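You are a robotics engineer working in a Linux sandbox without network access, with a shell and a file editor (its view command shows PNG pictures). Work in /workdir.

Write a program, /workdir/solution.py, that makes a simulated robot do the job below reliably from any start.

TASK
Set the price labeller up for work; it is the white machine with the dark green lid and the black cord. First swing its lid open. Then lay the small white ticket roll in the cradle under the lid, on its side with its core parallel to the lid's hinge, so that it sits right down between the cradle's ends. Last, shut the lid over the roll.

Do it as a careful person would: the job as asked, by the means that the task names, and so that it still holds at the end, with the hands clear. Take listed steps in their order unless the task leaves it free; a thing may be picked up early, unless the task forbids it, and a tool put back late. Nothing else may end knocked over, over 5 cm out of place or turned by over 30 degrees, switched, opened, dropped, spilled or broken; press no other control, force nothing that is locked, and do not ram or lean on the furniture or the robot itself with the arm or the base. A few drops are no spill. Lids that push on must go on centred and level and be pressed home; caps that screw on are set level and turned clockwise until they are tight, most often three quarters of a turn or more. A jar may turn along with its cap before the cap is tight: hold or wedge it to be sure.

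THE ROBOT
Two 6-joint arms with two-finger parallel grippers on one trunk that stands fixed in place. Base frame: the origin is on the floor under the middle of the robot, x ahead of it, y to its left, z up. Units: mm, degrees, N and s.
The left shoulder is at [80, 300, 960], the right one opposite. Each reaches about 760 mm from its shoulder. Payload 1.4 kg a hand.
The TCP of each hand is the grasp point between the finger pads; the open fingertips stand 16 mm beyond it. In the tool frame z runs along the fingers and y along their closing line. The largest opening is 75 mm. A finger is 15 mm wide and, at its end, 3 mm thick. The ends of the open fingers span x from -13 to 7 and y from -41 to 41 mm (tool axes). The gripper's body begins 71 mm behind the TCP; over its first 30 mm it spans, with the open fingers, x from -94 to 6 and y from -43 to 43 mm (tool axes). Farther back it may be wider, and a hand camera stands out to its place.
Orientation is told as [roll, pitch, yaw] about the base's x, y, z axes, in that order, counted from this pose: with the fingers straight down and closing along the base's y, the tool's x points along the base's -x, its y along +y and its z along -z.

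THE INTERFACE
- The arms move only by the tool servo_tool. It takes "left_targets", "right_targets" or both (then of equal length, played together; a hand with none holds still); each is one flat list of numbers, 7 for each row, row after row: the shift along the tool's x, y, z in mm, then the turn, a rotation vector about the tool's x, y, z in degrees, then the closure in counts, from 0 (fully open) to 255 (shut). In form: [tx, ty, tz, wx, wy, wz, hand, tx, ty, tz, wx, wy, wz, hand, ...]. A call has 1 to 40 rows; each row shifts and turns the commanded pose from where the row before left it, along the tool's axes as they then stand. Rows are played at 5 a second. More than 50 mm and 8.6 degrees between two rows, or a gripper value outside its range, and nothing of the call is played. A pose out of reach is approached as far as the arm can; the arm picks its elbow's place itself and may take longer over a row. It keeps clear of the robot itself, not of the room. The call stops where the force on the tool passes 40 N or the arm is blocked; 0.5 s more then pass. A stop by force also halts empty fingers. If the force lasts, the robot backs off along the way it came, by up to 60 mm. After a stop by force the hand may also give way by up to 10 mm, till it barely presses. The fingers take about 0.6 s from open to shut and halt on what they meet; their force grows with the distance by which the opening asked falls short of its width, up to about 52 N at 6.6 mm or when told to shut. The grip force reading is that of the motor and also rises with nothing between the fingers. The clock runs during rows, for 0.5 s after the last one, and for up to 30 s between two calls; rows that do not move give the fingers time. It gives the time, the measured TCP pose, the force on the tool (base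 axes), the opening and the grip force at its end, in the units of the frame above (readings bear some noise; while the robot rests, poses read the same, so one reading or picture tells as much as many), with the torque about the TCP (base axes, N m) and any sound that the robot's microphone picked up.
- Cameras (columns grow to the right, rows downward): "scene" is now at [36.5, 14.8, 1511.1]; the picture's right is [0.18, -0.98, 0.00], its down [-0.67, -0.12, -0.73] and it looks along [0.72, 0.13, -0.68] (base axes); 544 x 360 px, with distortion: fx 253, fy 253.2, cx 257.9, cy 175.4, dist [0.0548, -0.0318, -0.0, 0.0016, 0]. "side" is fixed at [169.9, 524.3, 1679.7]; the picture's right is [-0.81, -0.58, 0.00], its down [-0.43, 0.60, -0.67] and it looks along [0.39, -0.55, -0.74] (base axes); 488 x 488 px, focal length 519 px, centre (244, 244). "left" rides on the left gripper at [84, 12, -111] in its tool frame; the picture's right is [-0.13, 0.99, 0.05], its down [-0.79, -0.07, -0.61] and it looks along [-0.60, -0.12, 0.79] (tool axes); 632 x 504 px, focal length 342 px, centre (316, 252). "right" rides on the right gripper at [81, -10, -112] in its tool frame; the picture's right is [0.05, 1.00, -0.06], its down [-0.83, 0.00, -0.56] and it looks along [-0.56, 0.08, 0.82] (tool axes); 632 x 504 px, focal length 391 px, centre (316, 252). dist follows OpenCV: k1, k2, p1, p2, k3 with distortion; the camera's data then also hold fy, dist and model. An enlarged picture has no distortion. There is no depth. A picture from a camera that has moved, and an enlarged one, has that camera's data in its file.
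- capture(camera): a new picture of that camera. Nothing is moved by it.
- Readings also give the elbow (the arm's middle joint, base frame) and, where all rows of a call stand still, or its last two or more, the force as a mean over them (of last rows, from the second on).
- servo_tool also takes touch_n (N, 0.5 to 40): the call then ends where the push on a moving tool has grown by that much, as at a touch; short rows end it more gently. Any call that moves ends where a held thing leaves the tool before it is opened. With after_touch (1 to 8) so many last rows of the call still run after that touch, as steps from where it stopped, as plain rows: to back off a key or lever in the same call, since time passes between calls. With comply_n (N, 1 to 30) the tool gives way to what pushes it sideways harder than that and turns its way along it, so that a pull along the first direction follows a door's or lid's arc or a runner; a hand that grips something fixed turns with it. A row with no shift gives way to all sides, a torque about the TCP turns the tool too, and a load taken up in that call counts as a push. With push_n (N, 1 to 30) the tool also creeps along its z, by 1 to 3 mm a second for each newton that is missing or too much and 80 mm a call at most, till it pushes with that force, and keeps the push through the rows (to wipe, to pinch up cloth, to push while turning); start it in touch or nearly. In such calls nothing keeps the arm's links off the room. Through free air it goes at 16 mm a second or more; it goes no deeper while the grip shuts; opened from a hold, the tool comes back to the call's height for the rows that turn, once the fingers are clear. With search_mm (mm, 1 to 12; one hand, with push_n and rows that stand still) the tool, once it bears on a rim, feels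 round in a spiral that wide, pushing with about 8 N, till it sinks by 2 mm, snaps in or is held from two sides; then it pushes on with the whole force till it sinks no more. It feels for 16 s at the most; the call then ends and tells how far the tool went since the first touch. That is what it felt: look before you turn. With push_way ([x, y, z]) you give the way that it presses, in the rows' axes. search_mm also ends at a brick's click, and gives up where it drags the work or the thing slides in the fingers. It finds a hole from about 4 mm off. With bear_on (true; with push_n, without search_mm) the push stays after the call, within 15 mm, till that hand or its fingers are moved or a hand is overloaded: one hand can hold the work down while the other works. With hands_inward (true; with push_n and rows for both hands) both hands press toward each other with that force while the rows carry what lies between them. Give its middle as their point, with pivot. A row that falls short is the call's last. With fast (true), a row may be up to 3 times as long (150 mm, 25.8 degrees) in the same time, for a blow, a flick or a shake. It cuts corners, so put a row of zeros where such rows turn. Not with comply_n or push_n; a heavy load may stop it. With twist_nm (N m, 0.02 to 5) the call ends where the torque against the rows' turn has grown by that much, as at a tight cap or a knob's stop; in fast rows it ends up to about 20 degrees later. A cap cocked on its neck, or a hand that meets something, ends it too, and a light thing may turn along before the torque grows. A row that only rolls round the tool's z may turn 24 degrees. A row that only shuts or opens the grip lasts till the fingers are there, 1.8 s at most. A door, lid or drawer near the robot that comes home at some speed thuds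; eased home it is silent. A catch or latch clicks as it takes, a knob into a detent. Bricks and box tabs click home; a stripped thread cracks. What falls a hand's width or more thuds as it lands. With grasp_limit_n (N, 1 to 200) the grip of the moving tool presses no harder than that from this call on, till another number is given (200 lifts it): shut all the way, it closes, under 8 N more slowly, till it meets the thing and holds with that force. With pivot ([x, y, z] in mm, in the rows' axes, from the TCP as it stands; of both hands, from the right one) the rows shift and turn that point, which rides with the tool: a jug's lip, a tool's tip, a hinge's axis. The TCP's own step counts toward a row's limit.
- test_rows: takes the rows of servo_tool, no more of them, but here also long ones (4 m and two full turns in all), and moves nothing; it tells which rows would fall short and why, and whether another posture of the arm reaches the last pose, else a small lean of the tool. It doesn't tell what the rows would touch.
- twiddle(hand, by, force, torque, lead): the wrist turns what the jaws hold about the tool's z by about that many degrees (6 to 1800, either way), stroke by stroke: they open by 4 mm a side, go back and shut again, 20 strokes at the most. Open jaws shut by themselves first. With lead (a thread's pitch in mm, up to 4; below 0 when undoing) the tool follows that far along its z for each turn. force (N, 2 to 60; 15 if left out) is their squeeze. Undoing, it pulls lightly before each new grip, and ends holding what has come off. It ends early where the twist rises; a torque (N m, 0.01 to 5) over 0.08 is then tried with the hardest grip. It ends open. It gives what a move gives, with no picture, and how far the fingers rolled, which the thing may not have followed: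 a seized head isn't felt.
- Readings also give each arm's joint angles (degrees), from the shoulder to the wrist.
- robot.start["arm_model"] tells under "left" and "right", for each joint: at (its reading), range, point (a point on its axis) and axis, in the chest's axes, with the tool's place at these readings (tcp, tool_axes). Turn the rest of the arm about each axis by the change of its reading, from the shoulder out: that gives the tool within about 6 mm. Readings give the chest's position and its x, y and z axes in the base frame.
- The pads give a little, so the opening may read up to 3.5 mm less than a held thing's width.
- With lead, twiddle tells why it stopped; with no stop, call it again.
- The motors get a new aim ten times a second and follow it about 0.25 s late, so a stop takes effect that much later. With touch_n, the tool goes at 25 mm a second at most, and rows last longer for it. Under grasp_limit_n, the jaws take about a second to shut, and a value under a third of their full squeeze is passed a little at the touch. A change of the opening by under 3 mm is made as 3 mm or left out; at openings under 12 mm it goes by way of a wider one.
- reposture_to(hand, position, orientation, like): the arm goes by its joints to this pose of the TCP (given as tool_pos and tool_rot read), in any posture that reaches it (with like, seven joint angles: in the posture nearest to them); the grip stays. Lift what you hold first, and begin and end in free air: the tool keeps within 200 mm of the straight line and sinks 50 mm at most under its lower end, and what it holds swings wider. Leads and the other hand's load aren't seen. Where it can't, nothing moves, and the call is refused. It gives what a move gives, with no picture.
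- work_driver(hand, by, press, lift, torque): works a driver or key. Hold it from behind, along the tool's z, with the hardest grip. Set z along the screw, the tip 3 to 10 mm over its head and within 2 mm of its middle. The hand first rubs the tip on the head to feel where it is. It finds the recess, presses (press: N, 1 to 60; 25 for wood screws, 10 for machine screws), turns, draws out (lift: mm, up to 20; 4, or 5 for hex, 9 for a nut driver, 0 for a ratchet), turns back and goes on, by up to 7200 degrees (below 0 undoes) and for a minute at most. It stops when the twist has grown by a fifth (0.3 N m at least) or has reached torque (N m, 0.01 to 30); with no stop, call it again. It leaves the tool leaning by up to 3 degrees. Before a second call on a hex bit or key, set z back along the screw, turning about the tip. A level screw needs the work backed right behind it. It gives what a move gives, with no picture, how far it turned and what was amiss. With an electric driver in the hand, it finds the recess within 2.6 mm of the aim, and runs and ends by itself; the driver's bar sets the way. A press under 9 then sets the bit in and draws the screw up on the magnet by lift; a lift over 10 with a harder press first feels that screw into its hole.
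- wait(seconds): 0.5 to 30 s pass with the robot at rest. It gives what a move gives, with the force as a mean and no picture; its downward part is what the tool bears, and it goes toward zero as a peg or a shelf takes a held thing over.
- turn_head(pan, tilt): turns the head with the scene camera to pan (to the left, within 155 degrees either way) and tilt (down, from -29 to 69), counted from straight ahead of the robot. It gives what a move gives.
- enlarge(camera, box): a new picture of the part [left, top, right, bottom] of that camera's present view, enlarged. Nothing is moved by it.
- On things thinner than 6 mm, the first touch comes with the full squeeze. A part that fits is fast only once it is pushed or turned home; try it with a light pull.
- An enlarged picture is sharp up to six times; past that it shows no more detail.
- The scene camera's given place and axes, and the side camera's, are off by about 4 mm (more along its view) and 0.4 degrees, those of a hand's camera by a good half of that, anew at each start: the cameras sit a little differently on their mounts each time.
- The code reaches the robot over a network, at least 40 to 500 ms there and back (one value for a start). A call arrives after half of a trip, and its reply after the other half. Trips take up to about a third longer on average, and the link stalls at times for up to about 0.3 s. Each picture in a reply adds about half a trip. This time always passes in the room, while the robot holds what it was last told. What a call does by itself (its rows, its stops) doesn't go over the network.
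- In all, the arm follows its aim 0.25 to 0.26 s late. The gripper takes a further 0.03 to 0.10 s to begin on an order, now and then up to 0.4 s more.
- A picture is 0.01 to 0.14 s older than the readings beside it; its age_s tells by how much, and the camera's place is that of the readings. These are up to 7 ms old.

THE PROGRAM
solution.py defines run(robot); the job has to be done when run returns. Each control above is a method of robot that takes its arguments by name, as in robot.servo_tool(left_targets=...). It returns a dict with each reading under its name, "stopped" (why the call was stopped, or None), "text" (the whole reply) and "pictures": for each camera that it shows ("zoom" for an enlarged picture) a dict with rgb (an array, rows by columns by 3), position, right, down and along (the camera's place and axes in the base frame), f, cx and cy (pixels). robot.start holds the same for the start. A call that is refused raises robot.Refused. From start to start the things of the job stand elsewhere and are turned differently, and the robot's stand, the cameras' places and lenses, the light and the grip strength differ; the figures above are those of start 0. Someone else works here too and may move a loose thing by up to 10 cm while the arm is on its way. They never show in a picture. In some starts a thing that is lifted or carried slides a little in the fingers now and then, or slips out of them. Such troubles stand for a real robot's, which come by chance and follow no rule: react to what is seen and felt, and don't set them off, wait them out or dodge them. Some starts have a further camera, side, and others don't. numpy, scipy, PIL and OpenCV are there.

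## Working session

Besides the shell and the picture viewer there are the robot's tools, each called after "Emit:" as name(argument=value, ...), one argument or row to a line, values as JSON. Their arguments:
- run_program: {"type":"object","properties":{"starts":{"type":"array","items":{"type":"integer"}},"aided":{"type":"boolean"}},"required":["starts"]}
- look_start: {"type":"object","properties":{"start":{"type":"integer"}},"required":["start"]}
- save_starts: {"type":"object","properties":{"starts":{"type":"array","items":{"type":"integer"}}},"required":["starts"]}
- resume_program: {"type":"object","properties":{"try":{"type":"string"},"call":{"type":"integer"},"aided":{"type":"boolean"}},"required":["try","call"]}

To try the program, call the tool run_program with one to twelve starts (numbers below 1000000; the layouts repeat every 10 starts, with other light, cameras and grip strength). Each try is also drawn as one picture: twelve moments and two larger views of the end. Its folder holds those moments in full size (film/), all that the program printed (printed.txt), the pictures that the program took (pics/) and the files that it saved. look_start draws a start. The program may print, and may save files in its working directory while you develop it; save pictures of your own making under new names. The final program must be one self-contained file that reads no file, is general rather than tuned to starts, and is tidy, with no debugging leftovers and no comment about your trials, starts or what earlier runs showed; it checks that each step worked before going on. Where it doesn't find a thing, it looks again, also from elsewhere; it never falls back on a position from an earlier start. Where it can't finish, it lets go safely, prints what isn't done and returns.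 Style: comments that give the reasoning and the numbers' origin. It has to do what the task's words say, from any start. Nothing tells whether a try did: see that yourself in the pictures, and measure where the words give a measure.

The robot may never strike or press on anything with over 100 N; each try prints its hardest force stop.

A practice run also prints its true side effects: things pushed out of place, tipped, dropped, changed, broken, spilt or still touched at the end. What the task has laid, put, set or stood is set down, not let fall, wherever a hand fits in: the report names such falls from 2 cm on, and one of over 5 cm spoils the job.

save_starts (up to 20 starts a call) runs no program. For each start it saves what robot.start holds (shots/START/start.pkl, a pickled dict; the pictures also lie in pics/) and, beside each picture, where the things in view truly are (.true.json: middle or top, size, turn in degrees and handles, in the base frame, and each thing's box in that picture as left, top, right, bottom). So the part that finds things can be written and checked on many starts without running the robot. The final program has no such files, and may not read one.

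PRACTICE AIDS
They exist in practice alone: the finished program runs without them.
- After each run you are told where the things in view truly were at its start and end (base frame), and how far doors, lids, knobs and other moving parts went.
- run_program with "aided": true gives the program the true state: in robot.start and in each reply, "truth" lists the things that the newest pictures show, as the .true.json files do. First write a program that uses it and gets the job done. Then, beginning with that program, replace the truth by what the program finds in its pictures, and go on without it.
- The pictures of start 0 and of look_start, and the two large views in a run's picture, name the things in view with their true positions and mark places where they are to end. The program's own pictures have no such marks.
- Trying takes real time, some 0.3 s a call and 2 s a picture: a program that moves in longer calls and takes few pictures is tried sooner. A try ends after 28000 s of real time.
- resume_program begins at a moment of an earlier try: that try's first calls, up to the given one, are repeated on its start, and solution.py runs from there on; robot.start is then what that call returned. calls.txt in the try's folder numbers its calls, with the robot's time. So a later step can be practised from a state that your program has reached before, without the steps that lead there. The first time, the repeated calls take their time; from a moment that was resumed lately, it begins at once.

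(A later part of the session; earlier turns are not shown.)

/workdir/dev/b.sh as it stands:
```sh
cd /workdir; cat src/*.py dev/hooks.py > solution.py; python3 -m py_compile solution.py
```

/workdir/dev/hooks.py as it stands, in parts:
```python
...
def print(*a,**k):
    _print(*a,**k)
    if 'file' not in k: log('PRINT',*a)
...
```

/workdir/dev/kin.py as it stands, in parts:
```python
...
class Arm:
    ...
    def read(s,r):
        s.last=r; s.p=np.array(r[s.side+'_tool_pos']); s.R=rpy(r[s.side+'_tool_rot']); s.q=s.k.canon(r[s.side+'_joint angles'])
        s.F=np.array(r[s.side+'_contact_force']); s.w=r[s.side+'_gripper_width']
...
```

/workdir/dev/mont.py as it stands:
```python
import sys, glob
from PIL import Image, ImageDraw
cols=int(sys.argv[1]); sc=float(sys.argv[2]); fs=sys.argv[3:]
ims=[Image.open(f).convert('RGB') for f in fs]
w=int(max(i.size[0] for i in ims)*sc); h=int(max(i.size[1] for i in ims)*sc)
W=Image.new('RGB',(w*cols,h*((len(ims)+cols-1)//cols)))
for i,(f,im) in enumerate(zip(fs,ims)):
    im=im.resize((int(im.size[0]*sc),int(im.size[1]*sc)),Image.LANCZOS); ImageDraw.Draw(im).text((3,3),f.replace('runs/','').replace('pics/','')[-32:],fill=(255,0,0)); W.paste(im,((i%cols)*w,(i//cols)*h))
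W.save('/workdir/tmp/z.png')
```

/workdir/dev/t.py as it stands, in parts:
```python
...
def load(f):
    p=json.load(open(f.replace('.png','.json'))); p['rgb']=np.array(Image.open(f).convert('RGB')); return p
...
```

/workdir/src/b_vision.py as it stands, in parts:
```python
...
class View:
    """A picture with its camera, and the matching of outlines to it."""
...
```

```bash
cd /workdir; cat src/a_base.py src/c_arm.py
```

```text
"""Load the price labeller: swing its lid open, lay the ticket roll in the cradle, shut the lid.

The head's camera finds the things and judges each step once the hands are out of its way. The
arms are soft and read several degrees off, so each hand sights its target with its own camera
just before it acts, and bears on it with a set force rather than trusting a height. The machine
stands at the end of the left arm's reach: the fingers work nearly level, along the hinge, and
where even that falls short, the right hand first draws the machine a little nearer.

Units: mm, degrees and N.
"""
import contextlib
import itertools

import cv2
import numpy as np
from scipy.ndimage import map_coordinates
from scipy.spatial.transform import Rotation

X, Y, Z = np.eye(3)


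class Unfinished(Exception):
    """The job can't go on; the message says why."""


class Missed(Exception):
    """One attempt at a step went wrong; a fresh look and another attempt may do it."""


# ------------------------------------------------------------------ geometry

def spin(vector):
    """Rotation matrix of a rotation vector in degrees."""
    return cv2.Rodrigues(np.radians(np.asarray(vector, float)))[0]


def spin_of(matrix):
    return Rotation.from_matrix(matrix).as_rotvec(degrees=True)


def unit(vectors):
    return vectors / np.maximum(np.linalg.norm(vectors, axis=-1, keepdims=True), 1e-9)


def bearing(vector):
    return float(np.degrees(np.arctan2(vector[1], vector[0])))


class Pose:
    """A place p (mm) and axes R (columns); a * b is b, given in a, seen from outside a."""

    def __init__(self, p=(0, 0, 0), R=np.eye(3)):
        self.p, self.R = np.array(p, float), R

    def __mul__(self, other):
        return Pose(self.out(other.p), self.R @ other.R)

    def inverse(self):
        return Pose(-self.p @ self.R, self.R.T)

    def out(self, points):
        return np.asarray(points, float) @ self.R.T + self.p

    def into(self, points):
        return (np.asarray(points, float) - self.p) @ self.R

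    def shifted(self, shift):
        return Pose(self.p + shift, self.R)

    def gap(self, other):
        """Shift (mm) and turn (degrees) that lead to the other pose, in the outer axes."""
        return np.r_[other.p - self.p, spin_of(other.R @ self.R.T)]

    def moved(self, gap):
        return Pose(self.p + gap[:3], spin(gap[3:6]) @ self.R)


# ------------------------------------------------------------------ arms

AHEAD = np.array([-Z, Y, X]).T  # tool axes with the fingers along x and the camera underneath
TIP, FINGER_EDGE = 16, 7        # the fingers end at tool z = 16; their straight edge is at x = 7
PAD = 9                         # tool z of the middle of their pads
WIDEST = 75
HAND_CORNERS = [(x, side * y, z) for side in (-1, 1) for x, y, z in (
    (7, 41, 16), (7, 66, -71), (-94, 66, -71), (111, 25, -125))]  # fingers, body and camera
SHORTFALL = 10                  # mm by which a pose may be out of reach and still be made do with


def pointing(heading, pitch, roll=0):
    """Tool axes for fingers that point along heading and pitch degrees below level."""
    return spin(heading * Z) @ spin(pitch * Y) @ spin(roll * X) @ AHEAD


class Arm:
    """One arm. Its joints are counted here as heading, three pitches, wrist yaw and roll, so
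    that both arms share one model; the lengths are those of robot.start["arm_model"]."""

    UPPER, FORE, FORE_RISE, WRIST = 264, 245, 60, 74
    HAND = np.array([44, 0, 166.4])  # wrist centre to TCP, tool axes
    SPAN = 513.5                     # shoulder to wrist; any straighter, friction reads as 40 N
    WRIST_RANGE = np.array([88, 88, 118])
    # N m per radian, from the force readings against each joint's lag behind its command.
    STIFFNESS = np.array([80, 80, 80, 10, 10, 10])

    def __init__(self, robot, side):
        self.robot, self.side = robot, side
        self.mirror = 1 if side == "left" else -1
        self.base = np.array(robot.start["chest position"]) + (60, 300 * self.mirror, 0)
        self.error = np.zeros(6)  # true joint angles less the read ones, learnt by camera
        self.note(robot.start)
        self.opening = WIDEST
        # How far (degrees) the camera sees out beyond the fingers' line; its bracket varies.
        view = View(robot.start["pictures"][side])
        x, _, z = view.camera.R @ (0, -view.centre[1], view.focal[1]) @ self.reading.R
        self.outlook = bearing((z, x))
        self.command, self.adrift = self.reading, False
        # At rest the hand is over everything low on the bench and out of the head's view. The
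        # wrist can't keep the fingers straight down for more than a short rise.
        self.rest = Pose(self.base + (370, 120 if side == "left" else 0, 90), pointing(0, 50))
        self.way_out = [Pose(self.pose.p + 70 * Z, pointing(0, 85))]

    # ---- kinematics

    def forward(self, q):
        upper = spin(q[0] * Z) @ spin(q[1] * Y)
        fore = upper @ spin((q[2] - 90) * Y)
        wrist = fore @ spin(q[3] * Y)
        tool = wrist @ spin(q[4] * Z) @ spin(q[5] * X) @ AHEAD
        return Pose(self.base + spin(q[0] * Z) @ (20 * X) + upper @ (self.UPPER * Z)
                    + fore @ (self.FORE, 0, self.FORE_RISE) + wrist @ (self.WRIST * X)
                    + tool @ self.HAND, tool)

    def inverse(self, pose):
        """The elbow-up joint angles for a pose, and how much farther (mm) the arm can stretch."""
        centre = pose.out(-self.HAND) - self.base
        heading = bearing(centre)
        wrist = spin(-heading * Z) @ pose.R @ AHEAD.T
        pitch = np.arctan2(-wrist[2, 0], wrist[0, 0])
        yaw = np.degrees(np.arcsin(np.clip(wrist[1, 0], -1, 1)))
        roll = np.degrees(np.arctan2(-wrist[1, 2], wrist[1, 1]))
        out = np.hypot(centre[0], centre[1]) - 20 - self.WRIST * np.cos(pitch)
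        up = centre[2] + self.WRIST * np.sin(pitch)
        a, b, span = self.UPPER, np.hypot(self.FORE, self.FORE_RISE), np.hypot(out, up)
        bend = np.arccos(np.clip((span ** 2 - a ** 2 - b ** 2) / (2 * a * b), -1, 1))
        shoulder = np.arctan2(out, up) - np.arctan2(b * np.sin(bend), a + b * np.cos(bend))
        elbow = bend + np.arctan2(self.FORE_RISE, self.FORE)
        q = np.r_[heading, np.degrees([shoulder, elbow, pitch - shoulder - elbow + np.pi / 2]),
                  yaw, roll]
        return q, self.SPAN - span

    def spare(self, *poses):
        """The reach to spare in mm, below 0 if a pose is out of reach. A degree short of a wrist
        joint's end counts as 4 mm, its way at the fingers."""
        return min(min(stretch, *(4 * (self.WRIST_RANGE - np.abs(q - self.error)[3:])))
                   for q, stretch in map(self.inverse, poses))

    def lead(self, q, force, torque=np.zeros(3)):
        """How far the soft joints' commands must lie beyond q for the TCP to push with that force
        (N) and torque (N m): about 14 mm a newton when the arm is stretched."""
        here = self.forward(q)
        rates = np.array([here.gap(self.forward(q + 0.01 * joint)) / 0.01 for joint in np.eye(6)])
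        torques = np.degrees(rates[:, :3] / 1000) @ force + rates[:, 3:] @ torque
        return np.degrees(torques / self.STIFFNESS)

    # ---- readings

    def note(self, reply):
        self.reply = reply
        turn = Rotation.from_euler("xyz", reply[f"{self.side}_tool_rot"], degrees=True)
        self.reading = Pose(reply[f"{self.side}_tool_pos"], turn.as_matrix() @ pointing(0, 90))
        q, m = reply[f"{self.side}_joint angles"], self.mirror
        self.motors = np.array([-m * q[0], q[1], q[3], q[4], m * (q[5] - 90), -m * q[6]])
        self.width = reply[f"{self.side}_gripper_width"]

    @property
    def angles(self):
        return self.motors + self.error

    @property
    def pose(self):
        return self.forward(self.angles)

    def body(self):
        """Corners of the two fingers and the gripper's body in the tool frame, 3 mm oversize."""
        half = self.width / 2
        fingers = [[(x, side * (half + y), z)
                    for z, xs, ys in ((TIP + 3, (-16, 10), (-3, 7)), (-75, (-97, 10), (-3, 32)))
                    for x in xs for y in ys] for side in (-1, 1)]
        rail = max(46, half + 30)
        return fingers + [list(itertools.product((-97, 10), (-rail, rail), (-101, -66)))]

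    def view(self):
        """A picture from the hand's camera, placed by the corrected joints, less the fingers."""
        view = View(self.robot.capture(camera=self.side)["pictures"][self.side])
        view.camera = self.pose * self.reading.inverse() * view.camera
        for corners in self.body():
            view.hide(view.covered(self.pose.out(corners)))
        return view

    def calibrate(self, seen, true_axes):
        """Blame the wrist joints, which have most of the play, for a thing's being seen turned
        from its true axes. Gives the thing's pose as seen with the corrected joints."""
        tool = self.pose
        true_tool = true_axes @ seen.R.T @ tool.R
        wrist_centre = tool.out(-self.HAND)
        change = self.inverse(Pose(wrist_centre + true_tool @ self.HAND, true_tool))[0] \
            - self.inverse(tool)[0]
        self.error[3:] = np.clip(self.error[3:] + (change[1:4].sum(), *change[4:]), -10, 10)
        return self.pose * tool.inverse() * seen

    # ---- motion

    @property
    def aim(self):
        """The commanded joint angles."""
        return self.inverse(self.command)[0] + self.error

    def play(self, waypoints, stride=35, **options):
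        """Command the joints through the waypoints, at stride mm a row (one for all, or one for
        each). False if stopped."""
        poses, start = [], self.aim - self.error
        for q, length in zip(waypoints, np.broadcast_to(stride, len(waypoints))):
            end = q - self.error
            end[3:] = np.clip(end[3:], -self.WRIST_RANGE, self.WRIST_RANGE)
            turn = np.clip(7, length / 6, length / 3)  # a row's limits are 8.6 degrees to 50 mm
            trail = [self.forward(start + (end - start) * t) for t in np.linspace(0, 1, 9)]
            gaps = 8 * np.array([a.gap(b) for a, b in zip(trail, trail[1:])])
            count = int(max(np.linalg.norm(gaps[:, :3], axis=1).max() / length,
                            np.linalg.norm(gaps[:, 3:], axis=1).max() / turn)) + 1
            poses += [self.forward(start + (end - start) * (k + 1) / count) for k in range(count)]
            start = end
        for first in range(0, len(poses), 40):  # a call takes 40 rows
            part, rows = poses[first:first + 40], []
            for before, pose in zip([self.command] + part, part):
                step = before.inverse() * pose
                rows += [*step.p, *spin_of(step.R), 255 * (1 - self.opening / WIDEST)]
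            targets = {f"{self.side}_targets": [float(number) for number in rows]}
            self.note(self.robot.servo_tool(**targets, **options))
            self.command = part[-1]
            # After a stop, or a row that fell short, the controller goes on from where the arm
            # was just then, which the reading at the call's end tells only roughly.
            if self.reply["stopped"] or "approached as far" in self.reply["text"]:
                self.command, self.adrift = self.reading, True
                return False
        return True

    def reachable(self, pose):
        """The pose, drawn level toward the shoulder by what reach it lacks, and by a fifth more
        for the arm's slope."""
        outward = unit((pose.out(-self.HAND) - self.base) * (1, 1, 0))
        return pose.shifted(1.2 * min(0, self.inverse(pose)[1]) * outward)

    def solve(self, pose):
        return self.inverse(self.reachable(pose))[0]

    def route(self, poses):
        """Joint angles that lead through the poses, with the TCP on straight lines between them.
        Left to itself, a wrist that swings by 100 degrees would put the fingers 90 mm off."""
        waypoints = [self.aim]
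        for end in map(self.solve, poses):
            start = waypoints[-1]
            count = int(np.abs(end - start).max() / 20) + 2
            places = np.linspace(self.forward(start).p, self.forward(end).p, count)
            for place, q in zip(places[1:-1], np.linspace(start, end, count)[1:-1]):
                waypoints.append(self.solve(Pose(place, self.forward(q).R)))
            waypoints.append(end)
        return waypoints[1:]

    def move(self, *poses, stride=35, push=None):
        """Go through the poses, and bear on the last with the force push (N)."""
        if self.spare(*poses) < -SHORTFALL:
            raise Missed(f"the {self.side} arm can't reach there")
        waypoints = self.route(poses)
        if push is not None:
            waypoints.append(waypoints[-1] + self.lead(waypoints[-1], push))
        if not self.play(waypoints, stride):
            raise Missed(self.reply["stopped"] or f"the {self.side} arm fell short")

    def settle(self, pose, within=2.0):
        """Friction leaves the tool up to a centimetre short: add what is missing to the command."""
        for _ in range(4):
            gap = self.pose.gap(pose)
            miss = np.linalg.norm(gap[:3])
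            if miss > 25:  # more than friction and a load can account for
                raise Missed(f"something is in the {self.side} hand's way")
            if miss < within:
                break
            self.move(self.forward(self.aim).moved(gap))

    def grip(self, opening, limit=200):
        self.opening = opening
        self.play([self.aim], grasp_limit_n=limit)

    def withdraw(self):
        """Go back the way that was noted, to the resting place, and make the command sure again."""
        way, self.way_out = self.way_out + [self.rest], []
        for _ in range(3):
            if self.play(self.route(way)):
                break
            way = way[np.argmin([np.linalg.norm(pose.p - self.pose.p) for pose in way]):]
        if self.adrift:
            pose = self.forward(self.solve(self.rest) - self.error)
            turn = Rotation.from_matrix(pose.R @ pointing(0, 90).T).as_euler("xyz", degrees=True)
            with contextlib.suppress(self.robot.Refused):
                self.note(self.robot.reposture_to(
                    hand=self.side, position=pose.p.tolist(), orientation=turn.tolist(),
                    like=self.reply[f"{self.side}_joint angles"]))
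                self.command, self.adrift = pose, False
```

```bash
cd /workdir; sh dev/b.sh
```

```text
(no output)
```

Emit:
run_program(
  starts=[4444,7000,7101,7202,7303,7404,7505,7606,7707,7808,7909,7013],
)

```text
start 4444: the program ran to its end; ended at 111 s after 70 calls; force stops 0; side effects: none; picture: runs/033_start4444/film.png
truly, at the start (base frame, mm): labeller roll lid middle [784.0, 176.0, 975.0], turned to -0.0 degrees (shut 0.0, open 105.0); ticket roll middle [494.0, 93.0, 897.0], turned 117.0 degrees; right bench drawer middle [487.0, 202.0, 750.0], slid to 0.0 (shut 0.0, open 330.0); delivery note middle [663.0, -60.0, 869.0], turned -87.0 degrees
truly, at the end (base frame, mm): labeller roll lid middle [784.0, 172.0, 975.0], turned to -0.0 degrees (shut 0.0, open 105.0); ticket roll middle [779.0, 171.0, 932.0], turned 95.0 degrees; right bench drawer middle [487.0, 202.0, 750.0], slid to 0.0 (shut 0.0, open 330.0); delivery note middle [663.0, -60.0, 869.0], turned -87.0 degrees; boxed bulb middle [721.0, 725.0, 926.0], turned -114.0 degrees
truly, parts that move: labeller roll lid turns from 0 (shut) to 105 (open) degrees: -0 at the start, -0 to 105 on the way, -0 at the end; right bench drawer slides from 0 (shut) to 330 (open) mm: 0 at the start, 0 to 0 on the way, 0 at the end; print key slides from 0 (shut) to 2 (open) mm: -0 at the start, -0 to -0 on the way, -0 at the end; clear key slides from 0 (shut) to 2 (open) mm: -0 at the start, -0 to -0 on the way, -0 at the end; surface spray trigger turns from 0 (shut) to 20 (open) degrees: -0 at the start, -0 to -0 on the way, -0 at the end

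start 7000: the program ran to its end; ended at 119 s after 69 calls; force stops 0; side effects: none; picture: runs/033_start7000/film.png
truly, at the start (base frame, mm): labeller roll lid middle [746.0, 87.0, 976.0], turned to 9.6 degrees (shut 0.0, open 105.0); ticket roll middle [481.0, 62.0, 888.0], turned -97.0 degrees; right bench drawer middle [453.0, 139.0, 740.0], slid to 0.0 (shut 0.0, open 330.0); delivery note middle [604.0, -138.0, 859.0], turned -93.0 degrees; ink pad middle [742.0, -218.0, 867.0], turned -96.0 degrees; print key middle [712.0, 1.0, 961.0], slid to -0.0 (shut 0.0, open 2.0)
truly, at the end (base frame, mm): labeller roll lid middle [746.0, 87.0, 965.0], turned to -0.0 degrees (shut 0.0, open 105.0); ticket roll middle [750.0, 90.0, 922.0], turned -93.0 degrees; delivery note middle [604.0, -138.0, 859.0], turned -93.0 degrees; ink pad middle [742.0, -218.0, 867.0], turned -96.0 degrees; toilet gel cap middle [707.0, 704.0, 1054.0], turned -113.0 degrees; toilet gel bottle middle [707.0, 704.0, 953.0], turned -113.0 degrees; right bench drawer middle [453.0, 139.0, 740.0], slid to 0.0 (shut 0.0, open 330.0); print key middle [713.0, 1.0, 961.0], slid to -0.0 (shut 0.0, open 2.0); boxed bulb middle [798.0, 626.0, 917.0], turned -94.0 degrees
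truly, parts that move: labeller roll lid turns from 0 (shut) to 105 (open) degrees: 9.6 at the start, -0 to 105 on the way, -0 at the end; right bench drawer slides from 0 (shut) to 330 (open) mm: 0 at the start, 0 to 0 on the way, 0 at the end; print key slides from 0 (shut) to 2 (open) mm: -0 at the start, -0 to -0 on the way, -0 at the end; clear key slides from 0 (shut) to 2 (open) mm: -0 at the start, -0 to -0 on the way, -0 at the end; surface spray trigger turns from 0 (shut) to 20 (open) degrees: -0 at the start, -0 to -0 on the way, -0 at the end

start 7101: the program ran to its end; ended at 136 s after 76 calls; force stops 0; side effects: none; picture: runs/033_start7101/film.png
truly, at the start (base frame, mm): labeller roll lid middle [753.0, 69.0, 975.0], turned to -0.0 degrees (shut 0.0, open 105.0); ticket roll middle [481.0, 13.0, 898.0], turned -97.0 degrees; right bench drawer middle [464.0, 143.0, 750.0], slid to 0.0 (shut 0.0, open 330.0); delivery note middle [595.0, -144.0, 869.0], turned -97.0 degrees; ink pad middle [766.0, -186.0, 877.0], turned -88.0 degrees
truly, at the end (base frame, mm): labeller roll lid middle [754.0, 69.0, 975.0], turned to -0.0 degrees (shut 0.0, open 105.0); ticket roll middle [742.0, 74.0, 932.0], turned -97.0 degrees; delivery note middle [595.0, -144.0, 869.0], turned -97.0 degrees; ink pad middle [766.0, -186.0, 877.0], turned -88.0 degrees; boxed bulb middle [767.0, 601.0, 927.0], turned -83.0 degrees; right bench drawer middle [464.0, 143.0, 750.0], slid to 0.0 (shut 0.0, open 330.0); print key middle [714.0, -14.0, 971.0], slid to -0.0 (shut 0.0, open 2.0); clear key middle [769.0, -20.0, 971.0], slid to -0.0 (shut 0.0, open 2.0)
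truly, parts that move: labeller roll lid turns from 0 (shut) to 105 (open) degrees: -0 at the start, -0 to 105 on the way, -0 at the end; right bench drawer slides from 0 (shut) to 330 (open) mm: 0 at the start, 0 to 0 on the way, 0 at the end; print key slides from 0 (shut) to 2 (open) mm: -0 at the start, -0 to -0 on the way, -0 at the end; clear key slides from 0 (shut) to 2 (open) mm: -0 at the start, -0 to -0 on the way, -0 at the end; surface spray trigger turns from 0 (shut) to 20 (open) degrees: -0 at the start, -0 to -0 on the way, -0 at the end

start 7202: the program ran to its end; ended at 142 s after 82 calls; force stops 0; side effects: none; picture: runs/033_start7202/film.png
truly, at the start (base frame, mm): labeller roll lid middle [757.0, 22.0, 992.0], turned to 16.8 degrees (shut 0.0, open 105.0); ticket roll middle [490.0, -1.0, 895.0], turned 79.0 degrees; labeller roll bay top [757.0, 22.0, 902.0], turned -1.0 degrees; right bench drawer middle [462.0, 64.0, 748.0], slid to 0.0 (shut 0.0, open 330.0); delivery note middle [621.0, -209.0, 867.0], turned -91.0 degrees; ink pad middle [785.0, -258.0, 875.0], turned -79.0 degrees
truly, at the end (base frame, mm): labeller roll lid middle [737.0, 32.0, 973.0], turned to -0.0 degrees (shut 0.0, open 105.0); ticket roll middle [730.0, 32.0, 930.0], turned 81.0 degrees; delivery note middle [621.0, -209.0, 867.0], turned -91.0 degrees; print key middle [692.0, -49.0, 969.0], slid to -0.0 (shut 0.0, open 2.0); ink pad middle [785.0, -258.0, 875.0], turned -79.0 degrees; toilet gel cap middle [686.0, 721.0, 1062.0], turned -164.0 degrees; boxed bulb middle [802.0, 533.0, 924.0], turned -64.0 degrees; toilet gel bottle middle [686.0, 721.0, 961.0], turned -164.0 degrees; clear key middle [747.0, -58.0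, 969.0], slid to -0.0 (shut 0.0, open 2.0)
truly, parts that move: labeller roll lid turns from 0 (shut) to 105 (open) degrees: 16.8 at the start, -0 to 103.5 on the way, -0 at the end; right bench drawer slides from 0 (shut) to 330 (open) mm: 0 at the start, 0 to 0 on the way, 0 at the end; print key slides from 0 (shut) to 2 (open) mm: -0 at the start, -0 to -0 on the way, -0 at the end; clear key slides from 0 (shut) to 2 (open) mm: -0 at the start, -0 to -0 on the way, -0 at the end; surface spray trigger turns from 0 (shut) to 20 (open) degrees: -0 at the start, -0 to -0 on the way, -0 at the end

start 7303: the program ran to its end; ended at 155 s after 86 calls; force stops 0; side effects: none; picture: runs/033_start7303/film.png
truly, at the start (base frame, mm): labeller roll lid middle [772.0, 138.0, 973.0], turned to -0.0 degrees (shut 0.0, open 105.0); ticket roll middle [480.0, 130.0, 895.0], turned -54.0 degrees; right bench drawer middle [482.0, 210.0, 748.0], slid to 0.0 (shut 0.0, open 330.0); delivery note middle [614.0, -76.0, 867.0], turned -96.0 degrees; print key middle [732.0, 55.0, 969.0], slid to -0.0 (shut 0.0, open 2.0); ink pad middle [822.0, -117.0, 875.0], turned -91.0 degrees
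truly, at the end (base frame, mm): labeller roll lid middle [768.0, 142.0, 973.0], turned to -0.0 degrees (shut 0.0, open 105.0); ticket roll middle [781.0, 143.0, 930.0], turned 75.0 degrees; delivery note middle [614.0, -76.0, 867.0], turned -96.0 degrees; right bench drawer middle [482.0, 210.0, 748.0], slid to 0.0 (shut 0.0, open 330.0)
truly, parts that move: labeller roll lid turns from 0 (shut) to 105 (open) degrees: -0 at the start, -0 to 105 on the way, -0 at the end; right bench drawer slides from 0 (shut) to 330 (open) mm: 0 at the start, 0 to 0 on the way, 0 at the end; print key slides from 0 (shut) to 2 (open) mm: -0 at the start, -0 to -0 on the way, -0 at the end; clear key slides from 0 (shut) to 2 (open) mm: -0 at the start, -0 to -0 on the way, -0 at the end; surface spray trigger turns from 0 (shut) to 20 (open) degrees: -0 at the start, -0 to -0 on the way, -0 at the end

start 7404: the program ran to its end; ended at 123 s after 74 calls; force stops 0; side effects: none; picture: runs/033_start7404/film.png
truly, at the start (base frame, mm): labeller roll lid middle [784.0, 176.0, 975.0], turned to -0.0 degrees (shut 0.0, open 105.0); ticket roll middle [494.0, 93.0, 897.0], turned 117.0 degrees; right bench drawer middle [487.0, 202.0, 750.0], slid to 0.0 (shut 0.0, open 330.0); delivery note middle [663.0, -60.0, 869.0], turned -87.0 degrees
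truly, at the end (base frame, mm): labeller roll lid middle [785.0, 176.0, 975.0], turned to -0.0 degrees (shut 0.0, open 105.0); ticket roll middle [779.0, 181.0, 932.0], turned 95.0 degrees; right bench drawer middle [487.0, 202.0, 750.0], slid to 0.0 (shut 0.0, open 330.0); delivery note middle [663.0, -60.0, 869.0], turned -87.0 degrees; boxed bulb middle [721.0, 725.0, 926.0], turned -114.0 degrees
truly, parts that move: labeller roll lid turns from 0 (shut) to 105 (open) degrees: -0 at the start, -0 to 105 on the way, -0 at the end; right bench drawer slides from 0 (shut) to 330 (open) mm: 0 at the start, 0 to 0 on the way, 0 at the end; print key slides from 0 (shut) to 2 (open) mm: -0 at the start, -0 to -0 on the way, -0 at the end; clear key slides from 0 (shut) to 2 (open) mm: -0 at the start, -0 to -0 on the way, -0 at the end; surface spray trigger turns from 0 (shut) to 20 (open) degrees: -0 at the start, -0 to -0 on the way, -0 at the end

start 7505: the program ran to its end; ended at 140 s after 78 calls; force stops 0; side effects: none; picture: runs/033_start7505/film.png
truly, at the start (base frame, mm): labeller roll lid middle [768.0, 42.0, 980.0], turned to 10.1 degrees (shut 0.0, open 105.0); ticket roll middle [504.0, -40.0, 891.0], turned 85.0 degrees; labeller roll bay top [767.0, 43.0, 898.0], turned 3.0 degrees; delivery note middle [646.0, -195.0, 863.0], turned -87.0 degrees; right bench drawer middle [471.0, 67.0, 743.0], slid to 0.0 (shut 0.0, open 330.0); boxed bulb middle [686.0, 579.0, 920.0], turned -18.0 degrees; ink pad middle [840.0, -254.0, 871.0], turned -79.0 degrees; print key middle [742.0, -47.0, 964.0], slid to -0.0 (shut 0.0, open 2.0)
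truly, at the end (base frame, mm): labeller roll lid middle [738.0, 57.0, 968.0], turned to -0.0 degrees (shut 0.0, open 105.0); ticket roll middle [735.0, 58.0, 926.0], turned -97.0 degrees; delivery note middle [646.0, -195.0, 863.0], turned -87.0 degrees; boxed bulb middle [686.0, 579.0, 920.0], turned -18.0 degrees; toilet gel cap middle [714.0, 676.0, 1057.0], turned -117.0 degrees; print key middle [695.0, -24.0, 964.0], slid to -0.0 (shut 0.0, open 2.0); toilet gel bottle middle [714.0, 676.0, 957.0], turned -117.0 degrees; clear key middle [749.0, -33.0, 964.0], slid to -0.0 (shut 0.0, open 2.0); ink pad middle [840.0, -254.0, 871.0], turned -79.0 degrees
truly, parts that move: labeller roll lid turns from 0 (shut) to 105 (open) degrees: 10.1 at the start, -0 to 105 on the way, -0 at the end; right bench drawer slides from 0 (shut) to 330 (open) mm: 0 at the start, 0 to 0 on the way, 0 at the end; print key slides from 0 (shut) to 2 (open) mm: -0 at the start, -0 to -0 on the way, -0 at the end; clear key slides from 0 (shut) to 2 (open) mm: -0 at the start, -0 to -0 on the way, -0 at the end; surface spray trigger turns from 0 (shut) to 20 (open) degrees: -0 at the start, -0 to -0 on the way, -0 at the end

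start 7606: the program ran to its end; ended at 116 s after 63 calls; force stops 0; side effects: none; picture: runs/033_start7606/film.png
truly, at the start (base frame, mm): labeller roll lid middle [779.0, 154.0, 970.0], turned to 10.9 degrees (shut 0.0, open 105.0); ticket roll middle [487.0, 92.0, 880.0], turned -35.0 degrees; right bench drawer middle [481.0, 157.0, 732.0], slid to 0.0 (shut 0.0, open 330.0); delivery note middle [675.0, -92.0, 852.0], turned -83.0 degrees; print key middle [760.0, 63.0, 953.0], slid to -0.0 (shut 0.0, open 2.0)
truly, at the end (base frame, mm): labeller roll lid middle [779.0, 153.0, 957.0], turned to -0.0 degrees (shut 0.0, open 105.0); ticket roll middle [769.0, 152.0, 914.0], turned -80.0 degrees; delivery note middle [675.0, -92.0, 852.0], turned -83.0 degrees; right bench drawer middle [481.0, 157.0, 732.0], slid to 0.0 (shut 0.0, open 330.0)
truly, parts that move: labeller roll lid turns from 0 (shut) to 105 (open) degrees: 10.9 at the start, -0 to 105 on the way, -0 at the end; right bench drawer slides from 0 (shut) to 330 (open) mm: 0 at the start, 0 to 0 on the way, 0 at the end; print key slides from 0 (shut) to 2 (open) mm: -0 at the start, -0 to -0 on the way, -0 at the end; clear key slides from 0 (shut) to 2 (open) mm: -0 at the start, -0 to -0 on the way, -0 at the end; surface spray trigger turns from 0 (shut) to 20 (open) degrees: -0 at the start, -0 to -0 on the way, -0 at the end

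start 7707: the program ran to its end; ended at 100 s after 51 calls; force stops 0; side effects: none; picture: runs/033_start7707/film.png
truly, at the start (base frame, mm): labeller roll lid middle [789.0, 267.0, 967.0], turned to -0.0 degrees (shut 0.0, open 105.0); ticket roll middle [501.0, 182.0, 890.0], turned -177.0 degrees; right bench drawer middle [491.0, 276.0, 742.0], slid to 0.0 (shut 0.0, open 330.0); delivery note middle [682.0, 24.0, 861.0], turned -84.0 degrees; print key middle [768.0, 178.0, 963.0], slid to -0.0 (shut 0.0, open 2.0); clear key middle [823.0, 183.0, 963.0], slid to -0.0 (shut 0.0, open 2.0)
truly, at the end (base frame, mm): labeller roll lid middle [789.0, 265.0, 967.0], turned to -0.0 degrees (shut 0.0, open 105.0); ticket roll middle [785.0, 265.0, 924.0], turned 99.0 degrees; right bench drawer middle [491.0, 276.0, 742.0], slid to 0.0 (shut 0.0, open 330.0); print key middle [769.0, 175.0, 963.0], slid to -0.0 (shut 0.0, open 2.0); delivery note middle [682.0, 24.0, 861.0], turned -84.0 degrees
truly, parts that move: labeller roll lid turns from 0 (shut) to 105 (open) degrees: -0 at the start, -0 to 105 on the way, -0 at the end; right bench drawer slides from 0 (shut) to 330 (open) mm: 0 at the start, 0 to 0 on the way, 0 at the end; print key slides from 0 (shut) to 2 (open) mm: -0 at the start, -0 to -0 on the way, -0 at the end; clear key slides from 0 (shut) to 2 (open) mm: -0 at the start, -0 to -0 on the way, -0 at the end; surface spray trigger turns from 0 (shut) to 20 (open) degrees: -0 at the start, -0 to -0 on the way, -0 at the end

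start 7808: the program ran to its end; ended at 104 s after 50 calls; force stops 0; side effects: none; picture: runs/033_start7808/film.png
truly, at the start (base frame, mm): labeller roll lid middle [764.0, 235.0, 960.0], turned to -0.0 degrees (shut 0.0, open 105.0); ticket roll middle [486.0, 123.0, 883.0], turned 112.0 degrees; right bench drawer middle [467.0, 253.0, 735.0], slid to 0.0 (shut 0.0, open 330.0); print key middle [741.0, 147.0, 956.0], slid to -0.0 (shut 0.0, open 2.0); delivery note middle [650.0, -4.0, 854.0], turned -86.0 degrees; clear key middle [796.0, 151.0, 956.0], slid to -0.0 (shut 0.0, open 2.0)
truly, at the end (base frame, mm): labeller roll lid middle [763.0, 231.0, 960.0], turned to -0.0 degrees (shut 0.0, open 105.0); ticket roll middle [755.0, 235.0, 917.0], turned 97.0 degrees; right bench drawer middle [467.0, 253.0, 735.0], slid to 0.0 (shut 0.0, open 330.0); delivery note middle [650.0, -4.0, 854.0], turned -86.0 degrees; print key middle [741.0, 142.0, 956.0], slid to -0.0 (shut 0.0, open 2.0)
truly, parts that move: labeller roll lid turns from 0 (shut) to 105 (open) degrees: -0 at the start, -0 to 105 on the way, -0 at the end; right bench drawer slides from 0 (shut) to 330 (open) mm: 0 at the start, 0 to 0 on the way, 0 at the end; print key slides from 0 (shut) to 2 (open) mm: -0 at the start, -0 to -0 on the way, -0 at the end; clear key slides from 0 (shut) to 2 (open) mm: -0 at the start, -0 to -0 on the way, -0 at the end; surface spray trigger turns from 0 (shut) to 20 (open) degrees: -0 at the start, -0 to -0 on the way, -0 at the end

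start 7909: the program ran to its end; ended at 150 s after 82 calls; force stops 0; side effects: none; picture: runs/033_start7909/film.png
truly, at the start (base frame, mm): labeller roll lid middle [773.0, 14.0, 967.0], turned to -0.0 degrees (shut 0.0, open 105.0); ticket roll middle [487.0, 0.0, 890.0], turned 66.0 degrees; delivery note middle [616.0, -200.0, 862.0], turned -97.0 degrees; right bench drawer middle [484.0, 87.0, 742.0], slid to 0.0 (shut 0.0, open 330.0); ink pad middle [779.0, -255.0, 870.0], turned -95.0 degrees; print key middle [734.0, -69.0, 963.0], slid to -0.0 (shut 0.0, open 2.0)
truly, at the end (base frame, mm): labeller roll lid middle [751.0, 23.0, 967.0], turned to -0.0 degrees (shut 0.0, open 105.0); ticket roll middle [759.0, 21.0, 924.0], turned 72.0 degrees; delivery note middle [616.0, -200.0, 862.0], turned -97.0 degrees; print key middle [696.0, -50.0, 963.0], slid to -0.0 (shut 0.0, open 2.0); ink pad middle [779.0, -255.0, 870.0], turned -95.0 degrees; clear key middle [748.0, -67.0, 963.0], slid to -0.0 (shut 0.0, open 2.0)
truly, parts that move: labeller roll lid turns from 0 (shut) to 105 (open) degrees: -0 at the start, -0 to 105 on the way, -0 at the end; right bench drawer slides from 0 (shut) to 330 (open) mm: 0 at the start, 0 to 0 on the way, 0 at the end; print key slides from 0 (shut) to 2 (open) mm: -0 at the start, -0 to -0 on the way, -0 at the end; clear key slides from 0 (shut) to 2 (open) mm: -0 at the start, -0 to -0 on the way, -0 at the end; surface spray trigger turns from 0 (shut) to 20 (open) degrees: -0 at the start, -0 to -0 on the way, -0 at the end

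start 7013: the program ran to its end; ended at 151 s after 86 calls; force stops 0; side effects: none; picture: runs/033_start7013/film.png
truly, at the start (base frame, mm): labeller roll lid middle [772.0, 138.0, 973.0], turned to -0.0 degrees (shut 0.0, open 105.0); ticket roll middle [480.0, 130.0, 895.0], turned -54.0 degrees; right bench drawer middle [482.0, 210.0, 748.0], slid to 0.0 (shut 0.0, open 330.0); delivery note middle [614.0, -76.0, 867.0], turned -96.0 degrees; print key middle [732.0, 55.0, 969.0], slid to -0.0 (shut 0.0, open 2.0)
truly, at the end (base frame, mm): labeller roll lid middle [765.0, 142.0, 973.0], turned to -0.0 degrees (shut 0.0, open 105.0); ticket roll middle [772.0, 142.0, 930.0], turned -99.0 degrees; delivery note middle [614.0, -76.0, 867.0], turned -96.0 degrees; right bench drawer middle [482.0, 210.0, 748.0], slid to 0.0 (shut 0.0, open 330.0)
truly, parts that move: labeller roll lid turns from 0 (shut) to 105 (open) degrees: -0 at the start, -0 to 105 on the way, -0 at the end; right bench drawer slides from 0 (shut) to 330 (open) mm: 0 at the start, 0 to 0 on the way, 0 at the end; print key slides from 0 (shut) to 2 (open) mm: -0 at the start, -0 to -0 on the way, -0 at the end; clear key slides from 0 (shut) to 2 (open) mm: -0 at the start, -0 to -0 on the way, -0 at the end; surface spray trigger turns from 0 (shut) to 20 (open) degrees: -0 at the start, -0 to -0 on the way, -0 at the end
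```

```bash
cd /workdir; python3 dev/s.py 033; cat runs/033_*/printed.txt; grep -B2 -A3 "grip<lay_roll" runs/032_start6010/log.txt
```

```text
033_start4444 H(784,250,3)-0 m87 d-8 tug13 H(780,245,5)106 ROLL(496,97) r91 r91 aside H106 ROLL(443,198) r80 r89 h94 m95 sink20 h95 sink19 dz5 H106 b95(-5,-67,0.00) m86 press20 click H-0 !!END strayed 1
033_start7000 H(755,154,-2)10 m97 want0/39 m92 d-8 H106 ROLL(486,62) r83 r80 aside H106 ROLL(462,197) r78 r80 h94 m89 sink13 h97 sink12 dz-0 H106 b97(5,-63,-0.01) m88 press20 click H-0 !!END strayed 0
033_start7013 H(776,203,-6)-0 m86 want6/39 ROLL(479,128) r78 r82 aside m86 tray w10.1 H(774,208,-10)-0 m90 want0/30 m89 d-8 tug11 H106 ROLL(449,259) r83 r84 h89 m90 sink17 h98 sink16 dz5 H106 b95(7,-65,-0.00) m90 press20 click H0 !!END strayed 9
033_start7101 H(763,136,-7)-0 m90 want0/39 m92 d-8 tug14.5 H106 ROLL(482,14) r88 r88 aside H106 ROLL(447,191) r85 r76 h95 m92 sink22 h92 sink23 dz4 H106 b97(-12,-62,0.00) m86 press20 click H-0 !!END strayed -1
033_start7202 H(762,74,-2)17 m89 want22/39 ROLL(493,-10) r91 r91 aside m81 tray w11.2 H(750,84,-10)17 m89 want0/14 m86 d-8 H104 ROLL(457,193) r94 r91 h96 m96 sink22 h96 sink20 dz4 H104 b99(-6,-66,0.02) m95 press20 click H0 !!END strayed 25
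033_start7303 H(777,213,-6)-0 m90 want2/39 ROLL(481,137) r88 r85 aside m83 tray w8.9 H(774,216,-8)-0 m90 want0/32 m90 d-8 tug11 H106 ROLL(446,259) r82 r82 h92 m88 sink15 h92(4,2,0°) sink11 dz7 H106 b98(12,-64,0.13) m86 press20 click H0 !!END strayed 6
033_start7404 H(773,250,3)-0 m88 d-8 tug8 H(770,250,7)106 ROLL(487,97) r81 r81 aside H106 ROLL(435,200) r78 r72 h93 m89 sink24 h100 sink24 dz4 H106 b97(-5,-62,-0.02) m85 press20 click H-0 !!END strayed -2
033_start7505 H(767,109,3)10 m91 want36/39 ROLL(506,-40) r86 r90 aside m81 tray w11.6 H(749,123,-8)10 m91 d-8 H106 ROLL(434,194) r88 r91 h93 m94 sink15 h98 sink15 dz5 H106 b97(-3,-65,0.02) m91 press20 click H0 !!END strayed 35
033_start7606 H(773,221,7)11 m95 d-11 H106 ROLL(487,93) r86 r81 aside H106 ROLL(445,196) r86 r97 h97 m95 sink20 h92 sink19 dz3 H106 b92(-10,-66,0.04) m86 press20 click H-0 !!END strayed 1
033_start7707 H(781,328,6)-0 m86 d-8 tug13 H(778,325,7)106 ROLL(500,178) r87 r84 h95 m96 sink12 h92 sink12 dz7 STOP[grip<lay_roll:l 67.5 grip<lay_roll at [760] H106 b97(-3,-66,0.03) m88 press20 click H-0 !!END strayed 1
033_start7808 H(764,299,4)-0 m80 d-8 tug13 H(761,294,6)106 ROLL(490,120) r77 r81 h98 m89 sink10 h91 sink12 dz4 H106 b97(-8,-61,0.02) m85 press20 click H-0 !!END strayed 1
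033_start7909 H(783,80,-7)-0 m90 want38/39 ROLL(488,0) r80 r79 aside m84 tray w10.3 H(767,90,-17)0 m94 d-8 tug11 H(773,87,-18)106 ROLL(436,188) r84 r78 h97 m96 sink25 h99 sink25 dz8 H106 b98(10,-66,-0.02) m94 press20 click H0 !!END strayed 27
l 103.3 move<lay_roll at [716.2  88.3 948.5] lag [ 3.8 -2.9 22.2] F [-0.5 -0.3  1.6] w 55.1 
at [-17.4 -66.2 -10.2]
l 105.2 grip<lay_roll at [716.1  87.1 950.5] lag [0. 0. 0.] F [ 0.7 -0.5 -0.9] w 66.2  left hand out of reach, approached as far as the arm can: row 1 (row 1: the arm is stretched; short by 0.0 mm and 3.0 degrees)
l 110.2 withdraw<let_go at [ 431.   423.4 1025. ] lag [  1.2   3.7 -24.7] F [6.4 3.  3.2] w 66.2 
HEAD machine [754.  150.4 973.4] -2.4 105.9
in bay 0.97 [ -2.4 -62.7 -42. ] [1.0, -0.05, 0.02]
```

View /workdir/runs/033_start7303/film.png

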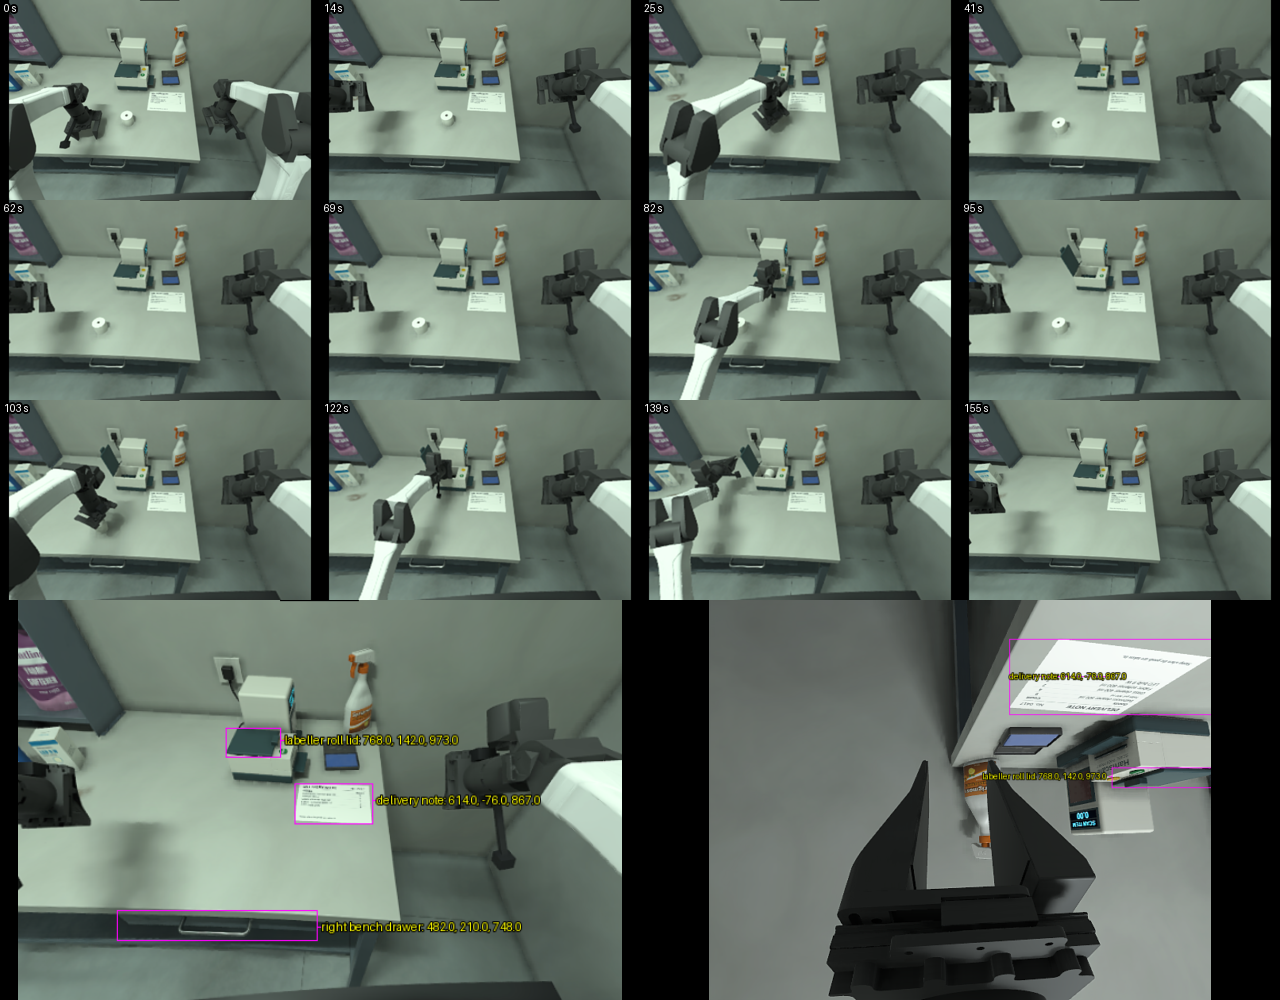

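```bash
cd /workdir; grep -h "in bay" runs/02[4-9]_*/log.txt runs/03*/log.txt | sed -E 's/.*\[(-?[0-9.]+), (-?[0-9.]+), (-?[0-9.]+)\]/\2/' | tr -d - | sort -n | uniq -c; grep -A12 "move<overlook" runs/033_start7303/log.txt | grep -A12 -B1 "^hold" | head -30; ls runs/033_start7303/pics | grep png | tail -12
```

```text
      9 0.0
     12 0.01
      9 0.02
      2 0.03
      2 0.04
      5 0.05
      3 0.06
      1 0.07
      2 0.1
      1 0.11
      1 0.13
l 114.8 move<overlook at [ 606.5  150.7 1032.4] lag [ -3.6   3.5 -10. ] F [ 8.1 -2.9  2.9] w 55.4 
hold 0.92 [ 1.5 -1.1 -0.8  1.7  1.3  0.5] [ 1.6 -1.  28.2]
sight 0.88 [ 5.   7.4 -3.9  1.  -0.2  1.4] 105.2
   -> [781.  213.2 966.4] [-1.7  1.1 -1.3]
plan 15.048141049422668 [-13.8 -65.  -14. ] [ 0.9  0.  -0.4] [ 11.3 -66.  -27. ]
l 118.2 move<lay_roll at [ 742.5  150.2 1043.4] lag [-4.1 -2.9 -3.1] F [-16.5   3.1  -5.8] w 55.4 
hold 0.92 [ 4.1  5.6  1.6 -0.3  0.2 -0. ] [ 5.8  4.6 29.8]
plan 10.559006194342231 [-13.6 -65.  -14.1] [ 0.9  0.  -0.4] [ 11.2 -60.4 -31.4]
l 122.5 move<lay_roll at [758.5 150.2 959.5] lag [ 5.4 -2.  25.3] F [ 7.5 -2.5  3.8] w 55.4 
at [-14.  -65.4  -6.9]
l 123.3 grip<lay_roll at [757.6 146.3 958.7] lag [ 4.2 -5.7 25.3] F [-10.    1.3   0.3] w 66.5 
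l 128.2 withdraw<let_go at [ 433.2  422.1 1048.5] lag [ 3.3  1.9 -2. ] F [ 2.8 -0.1  0.3] w 66.5 
HEAD machine [774.5 216.2 972.2] -7.6 106.1
--
l 133.1 move<overlook at [ 606.9  150.2 1041.2] lag [-2.   2.7 -0.5] F [-9.4  3.2 -4.7] w 10.1 
sight 0.86 [ 5.9 -2.9 -8.4  0.2  0.7  0.1] 105.5
   -> [783.5 212.3 968. ] [-2.4  1.1 -1.2]
l 139.2 move<shut_lid at [ 756.8  290.6 1065.5] lag [-1.4  2.3  7.2] F [-12.6  -0.6   0.8] w 10.1 
l 146.7 move<shut_lid at [734.4 113.7 985.1] lag [13.5 -1.9 58.5] F [-2.1  1.2  4.6] w 10.1 
072_scene.png
073_zoom.png
076_left.png
079_left.png
087_left.png
089_left.png
094_scene.png
095_zoom.png
096_zoom.png
098_left.png
105_scene.png
106_zoom.png
```

```bash
cd /workdir; python3 dev/mont.py 3 0.8 runs/033_start7303/pics/087_left.png runs/033_start7303/pics/089_left.png runs/033_start7303/pics/096_zoom.png; grep -h "^hold" runs/02[4-9]_*/log.txt runs/03*/log.txt | python3 -c "
import sys,re,numpy as np
a=np.array([[float(x) for x in re.findall(r'-?\d+\.?\d*',l)] for l in sys.stdin]); np.set_printoptions(precision=2,suppress=True,linewidth=200)
print(len(a)); print(np.percentile(a,[0,5,50,95,100],axis=0))"
```

```text
96
[[ 0.86 -3.4  -2.9  -2.4  -1.6  -1.2  -3.8  -2.8  -3.8  26.8 ]
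 [ 0.89 -1.32 -1.38 -0.72 -1.23 -0.72 -1.55 -1.75 -1.52 27.  ]
 [ 0.96 -0.2   0.1   0.3   0.   -0.1   0.    0.65  0.15 29.45]
 [ 0.99  1.88  2.25  2.05  0.53  2.3   1.32  3.55  2.65 31.6 ]
 [ 1.    4.1   5.6   7.7   1.7   3.7   1.9   5.8   4.6  36.  ]]
```

View /workdir/tmp/z.png

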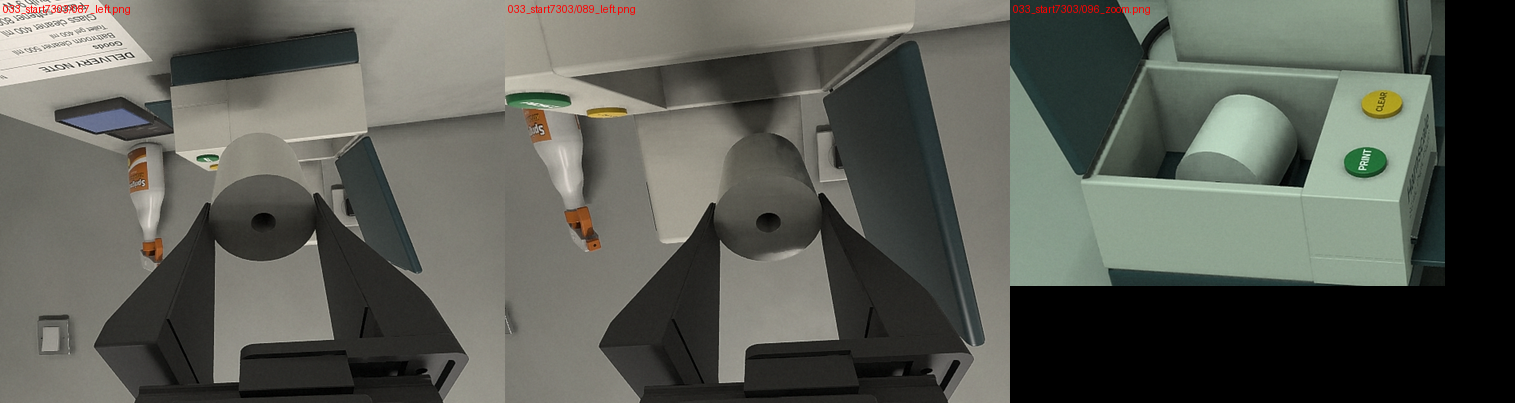

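```bash
cd /workdir; python3 - <<'EOF'
exec(open('/workdir/dev/t.py').read())
d='/workdir/runs/033_start7303/pics/'
def cam(n):
    return View(load(d+n)).camera
print(json.load(open(d+'089_left.json')))
print(json.load(open(d+'000_left.json')))
EOF
grep -rn "capture" tmp/*.py src_024/*.py 2>/dev/null | head; ls; ls runs | head -20
```

```text
{'position': [609.5, 180.3, 994.9], 'right': [0.2062, 0.9723, 0.1104], 'down': [-0.2086, -0.0665, 0.9757], 'along': [0.956, -0.2242, 0.1891], 'f': 330.2, 'cx': 316.0, 'cy': 252.0, 'age_s': 0.047}
{'position': [311.6, 307.7, 998.3], 'right': [0.1126, 0.9934, -0.0186], 'down': [0.8398, -0.0852, 0.536], 'along': [0.531, -0.076, -0.844], 'f': 330.2, 'cx': 316.0, 'cy': 252.0, 'age_s': 0.045}
src_024/c_arm.py:119:        view = View(self.robot.capture(camera=self.side)["pictures"][self.side])
src_024/d_head.py:24:            self.view = View(self.robot.capture(camera=camera)["pictures"][camera])
__pycache__
dev
pics
runs
shots
solution.py
src
src_024
start0
tmp
002_start1
003_start2
003_start7
004_start0
005_start7
006_start8
007_start8
008_start0
008_start17
008_start18
008_start28
008_start3
008_start7
009_start9
010_start0
010_start28
011_start28
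012_start28
013_start28
013_start9
```

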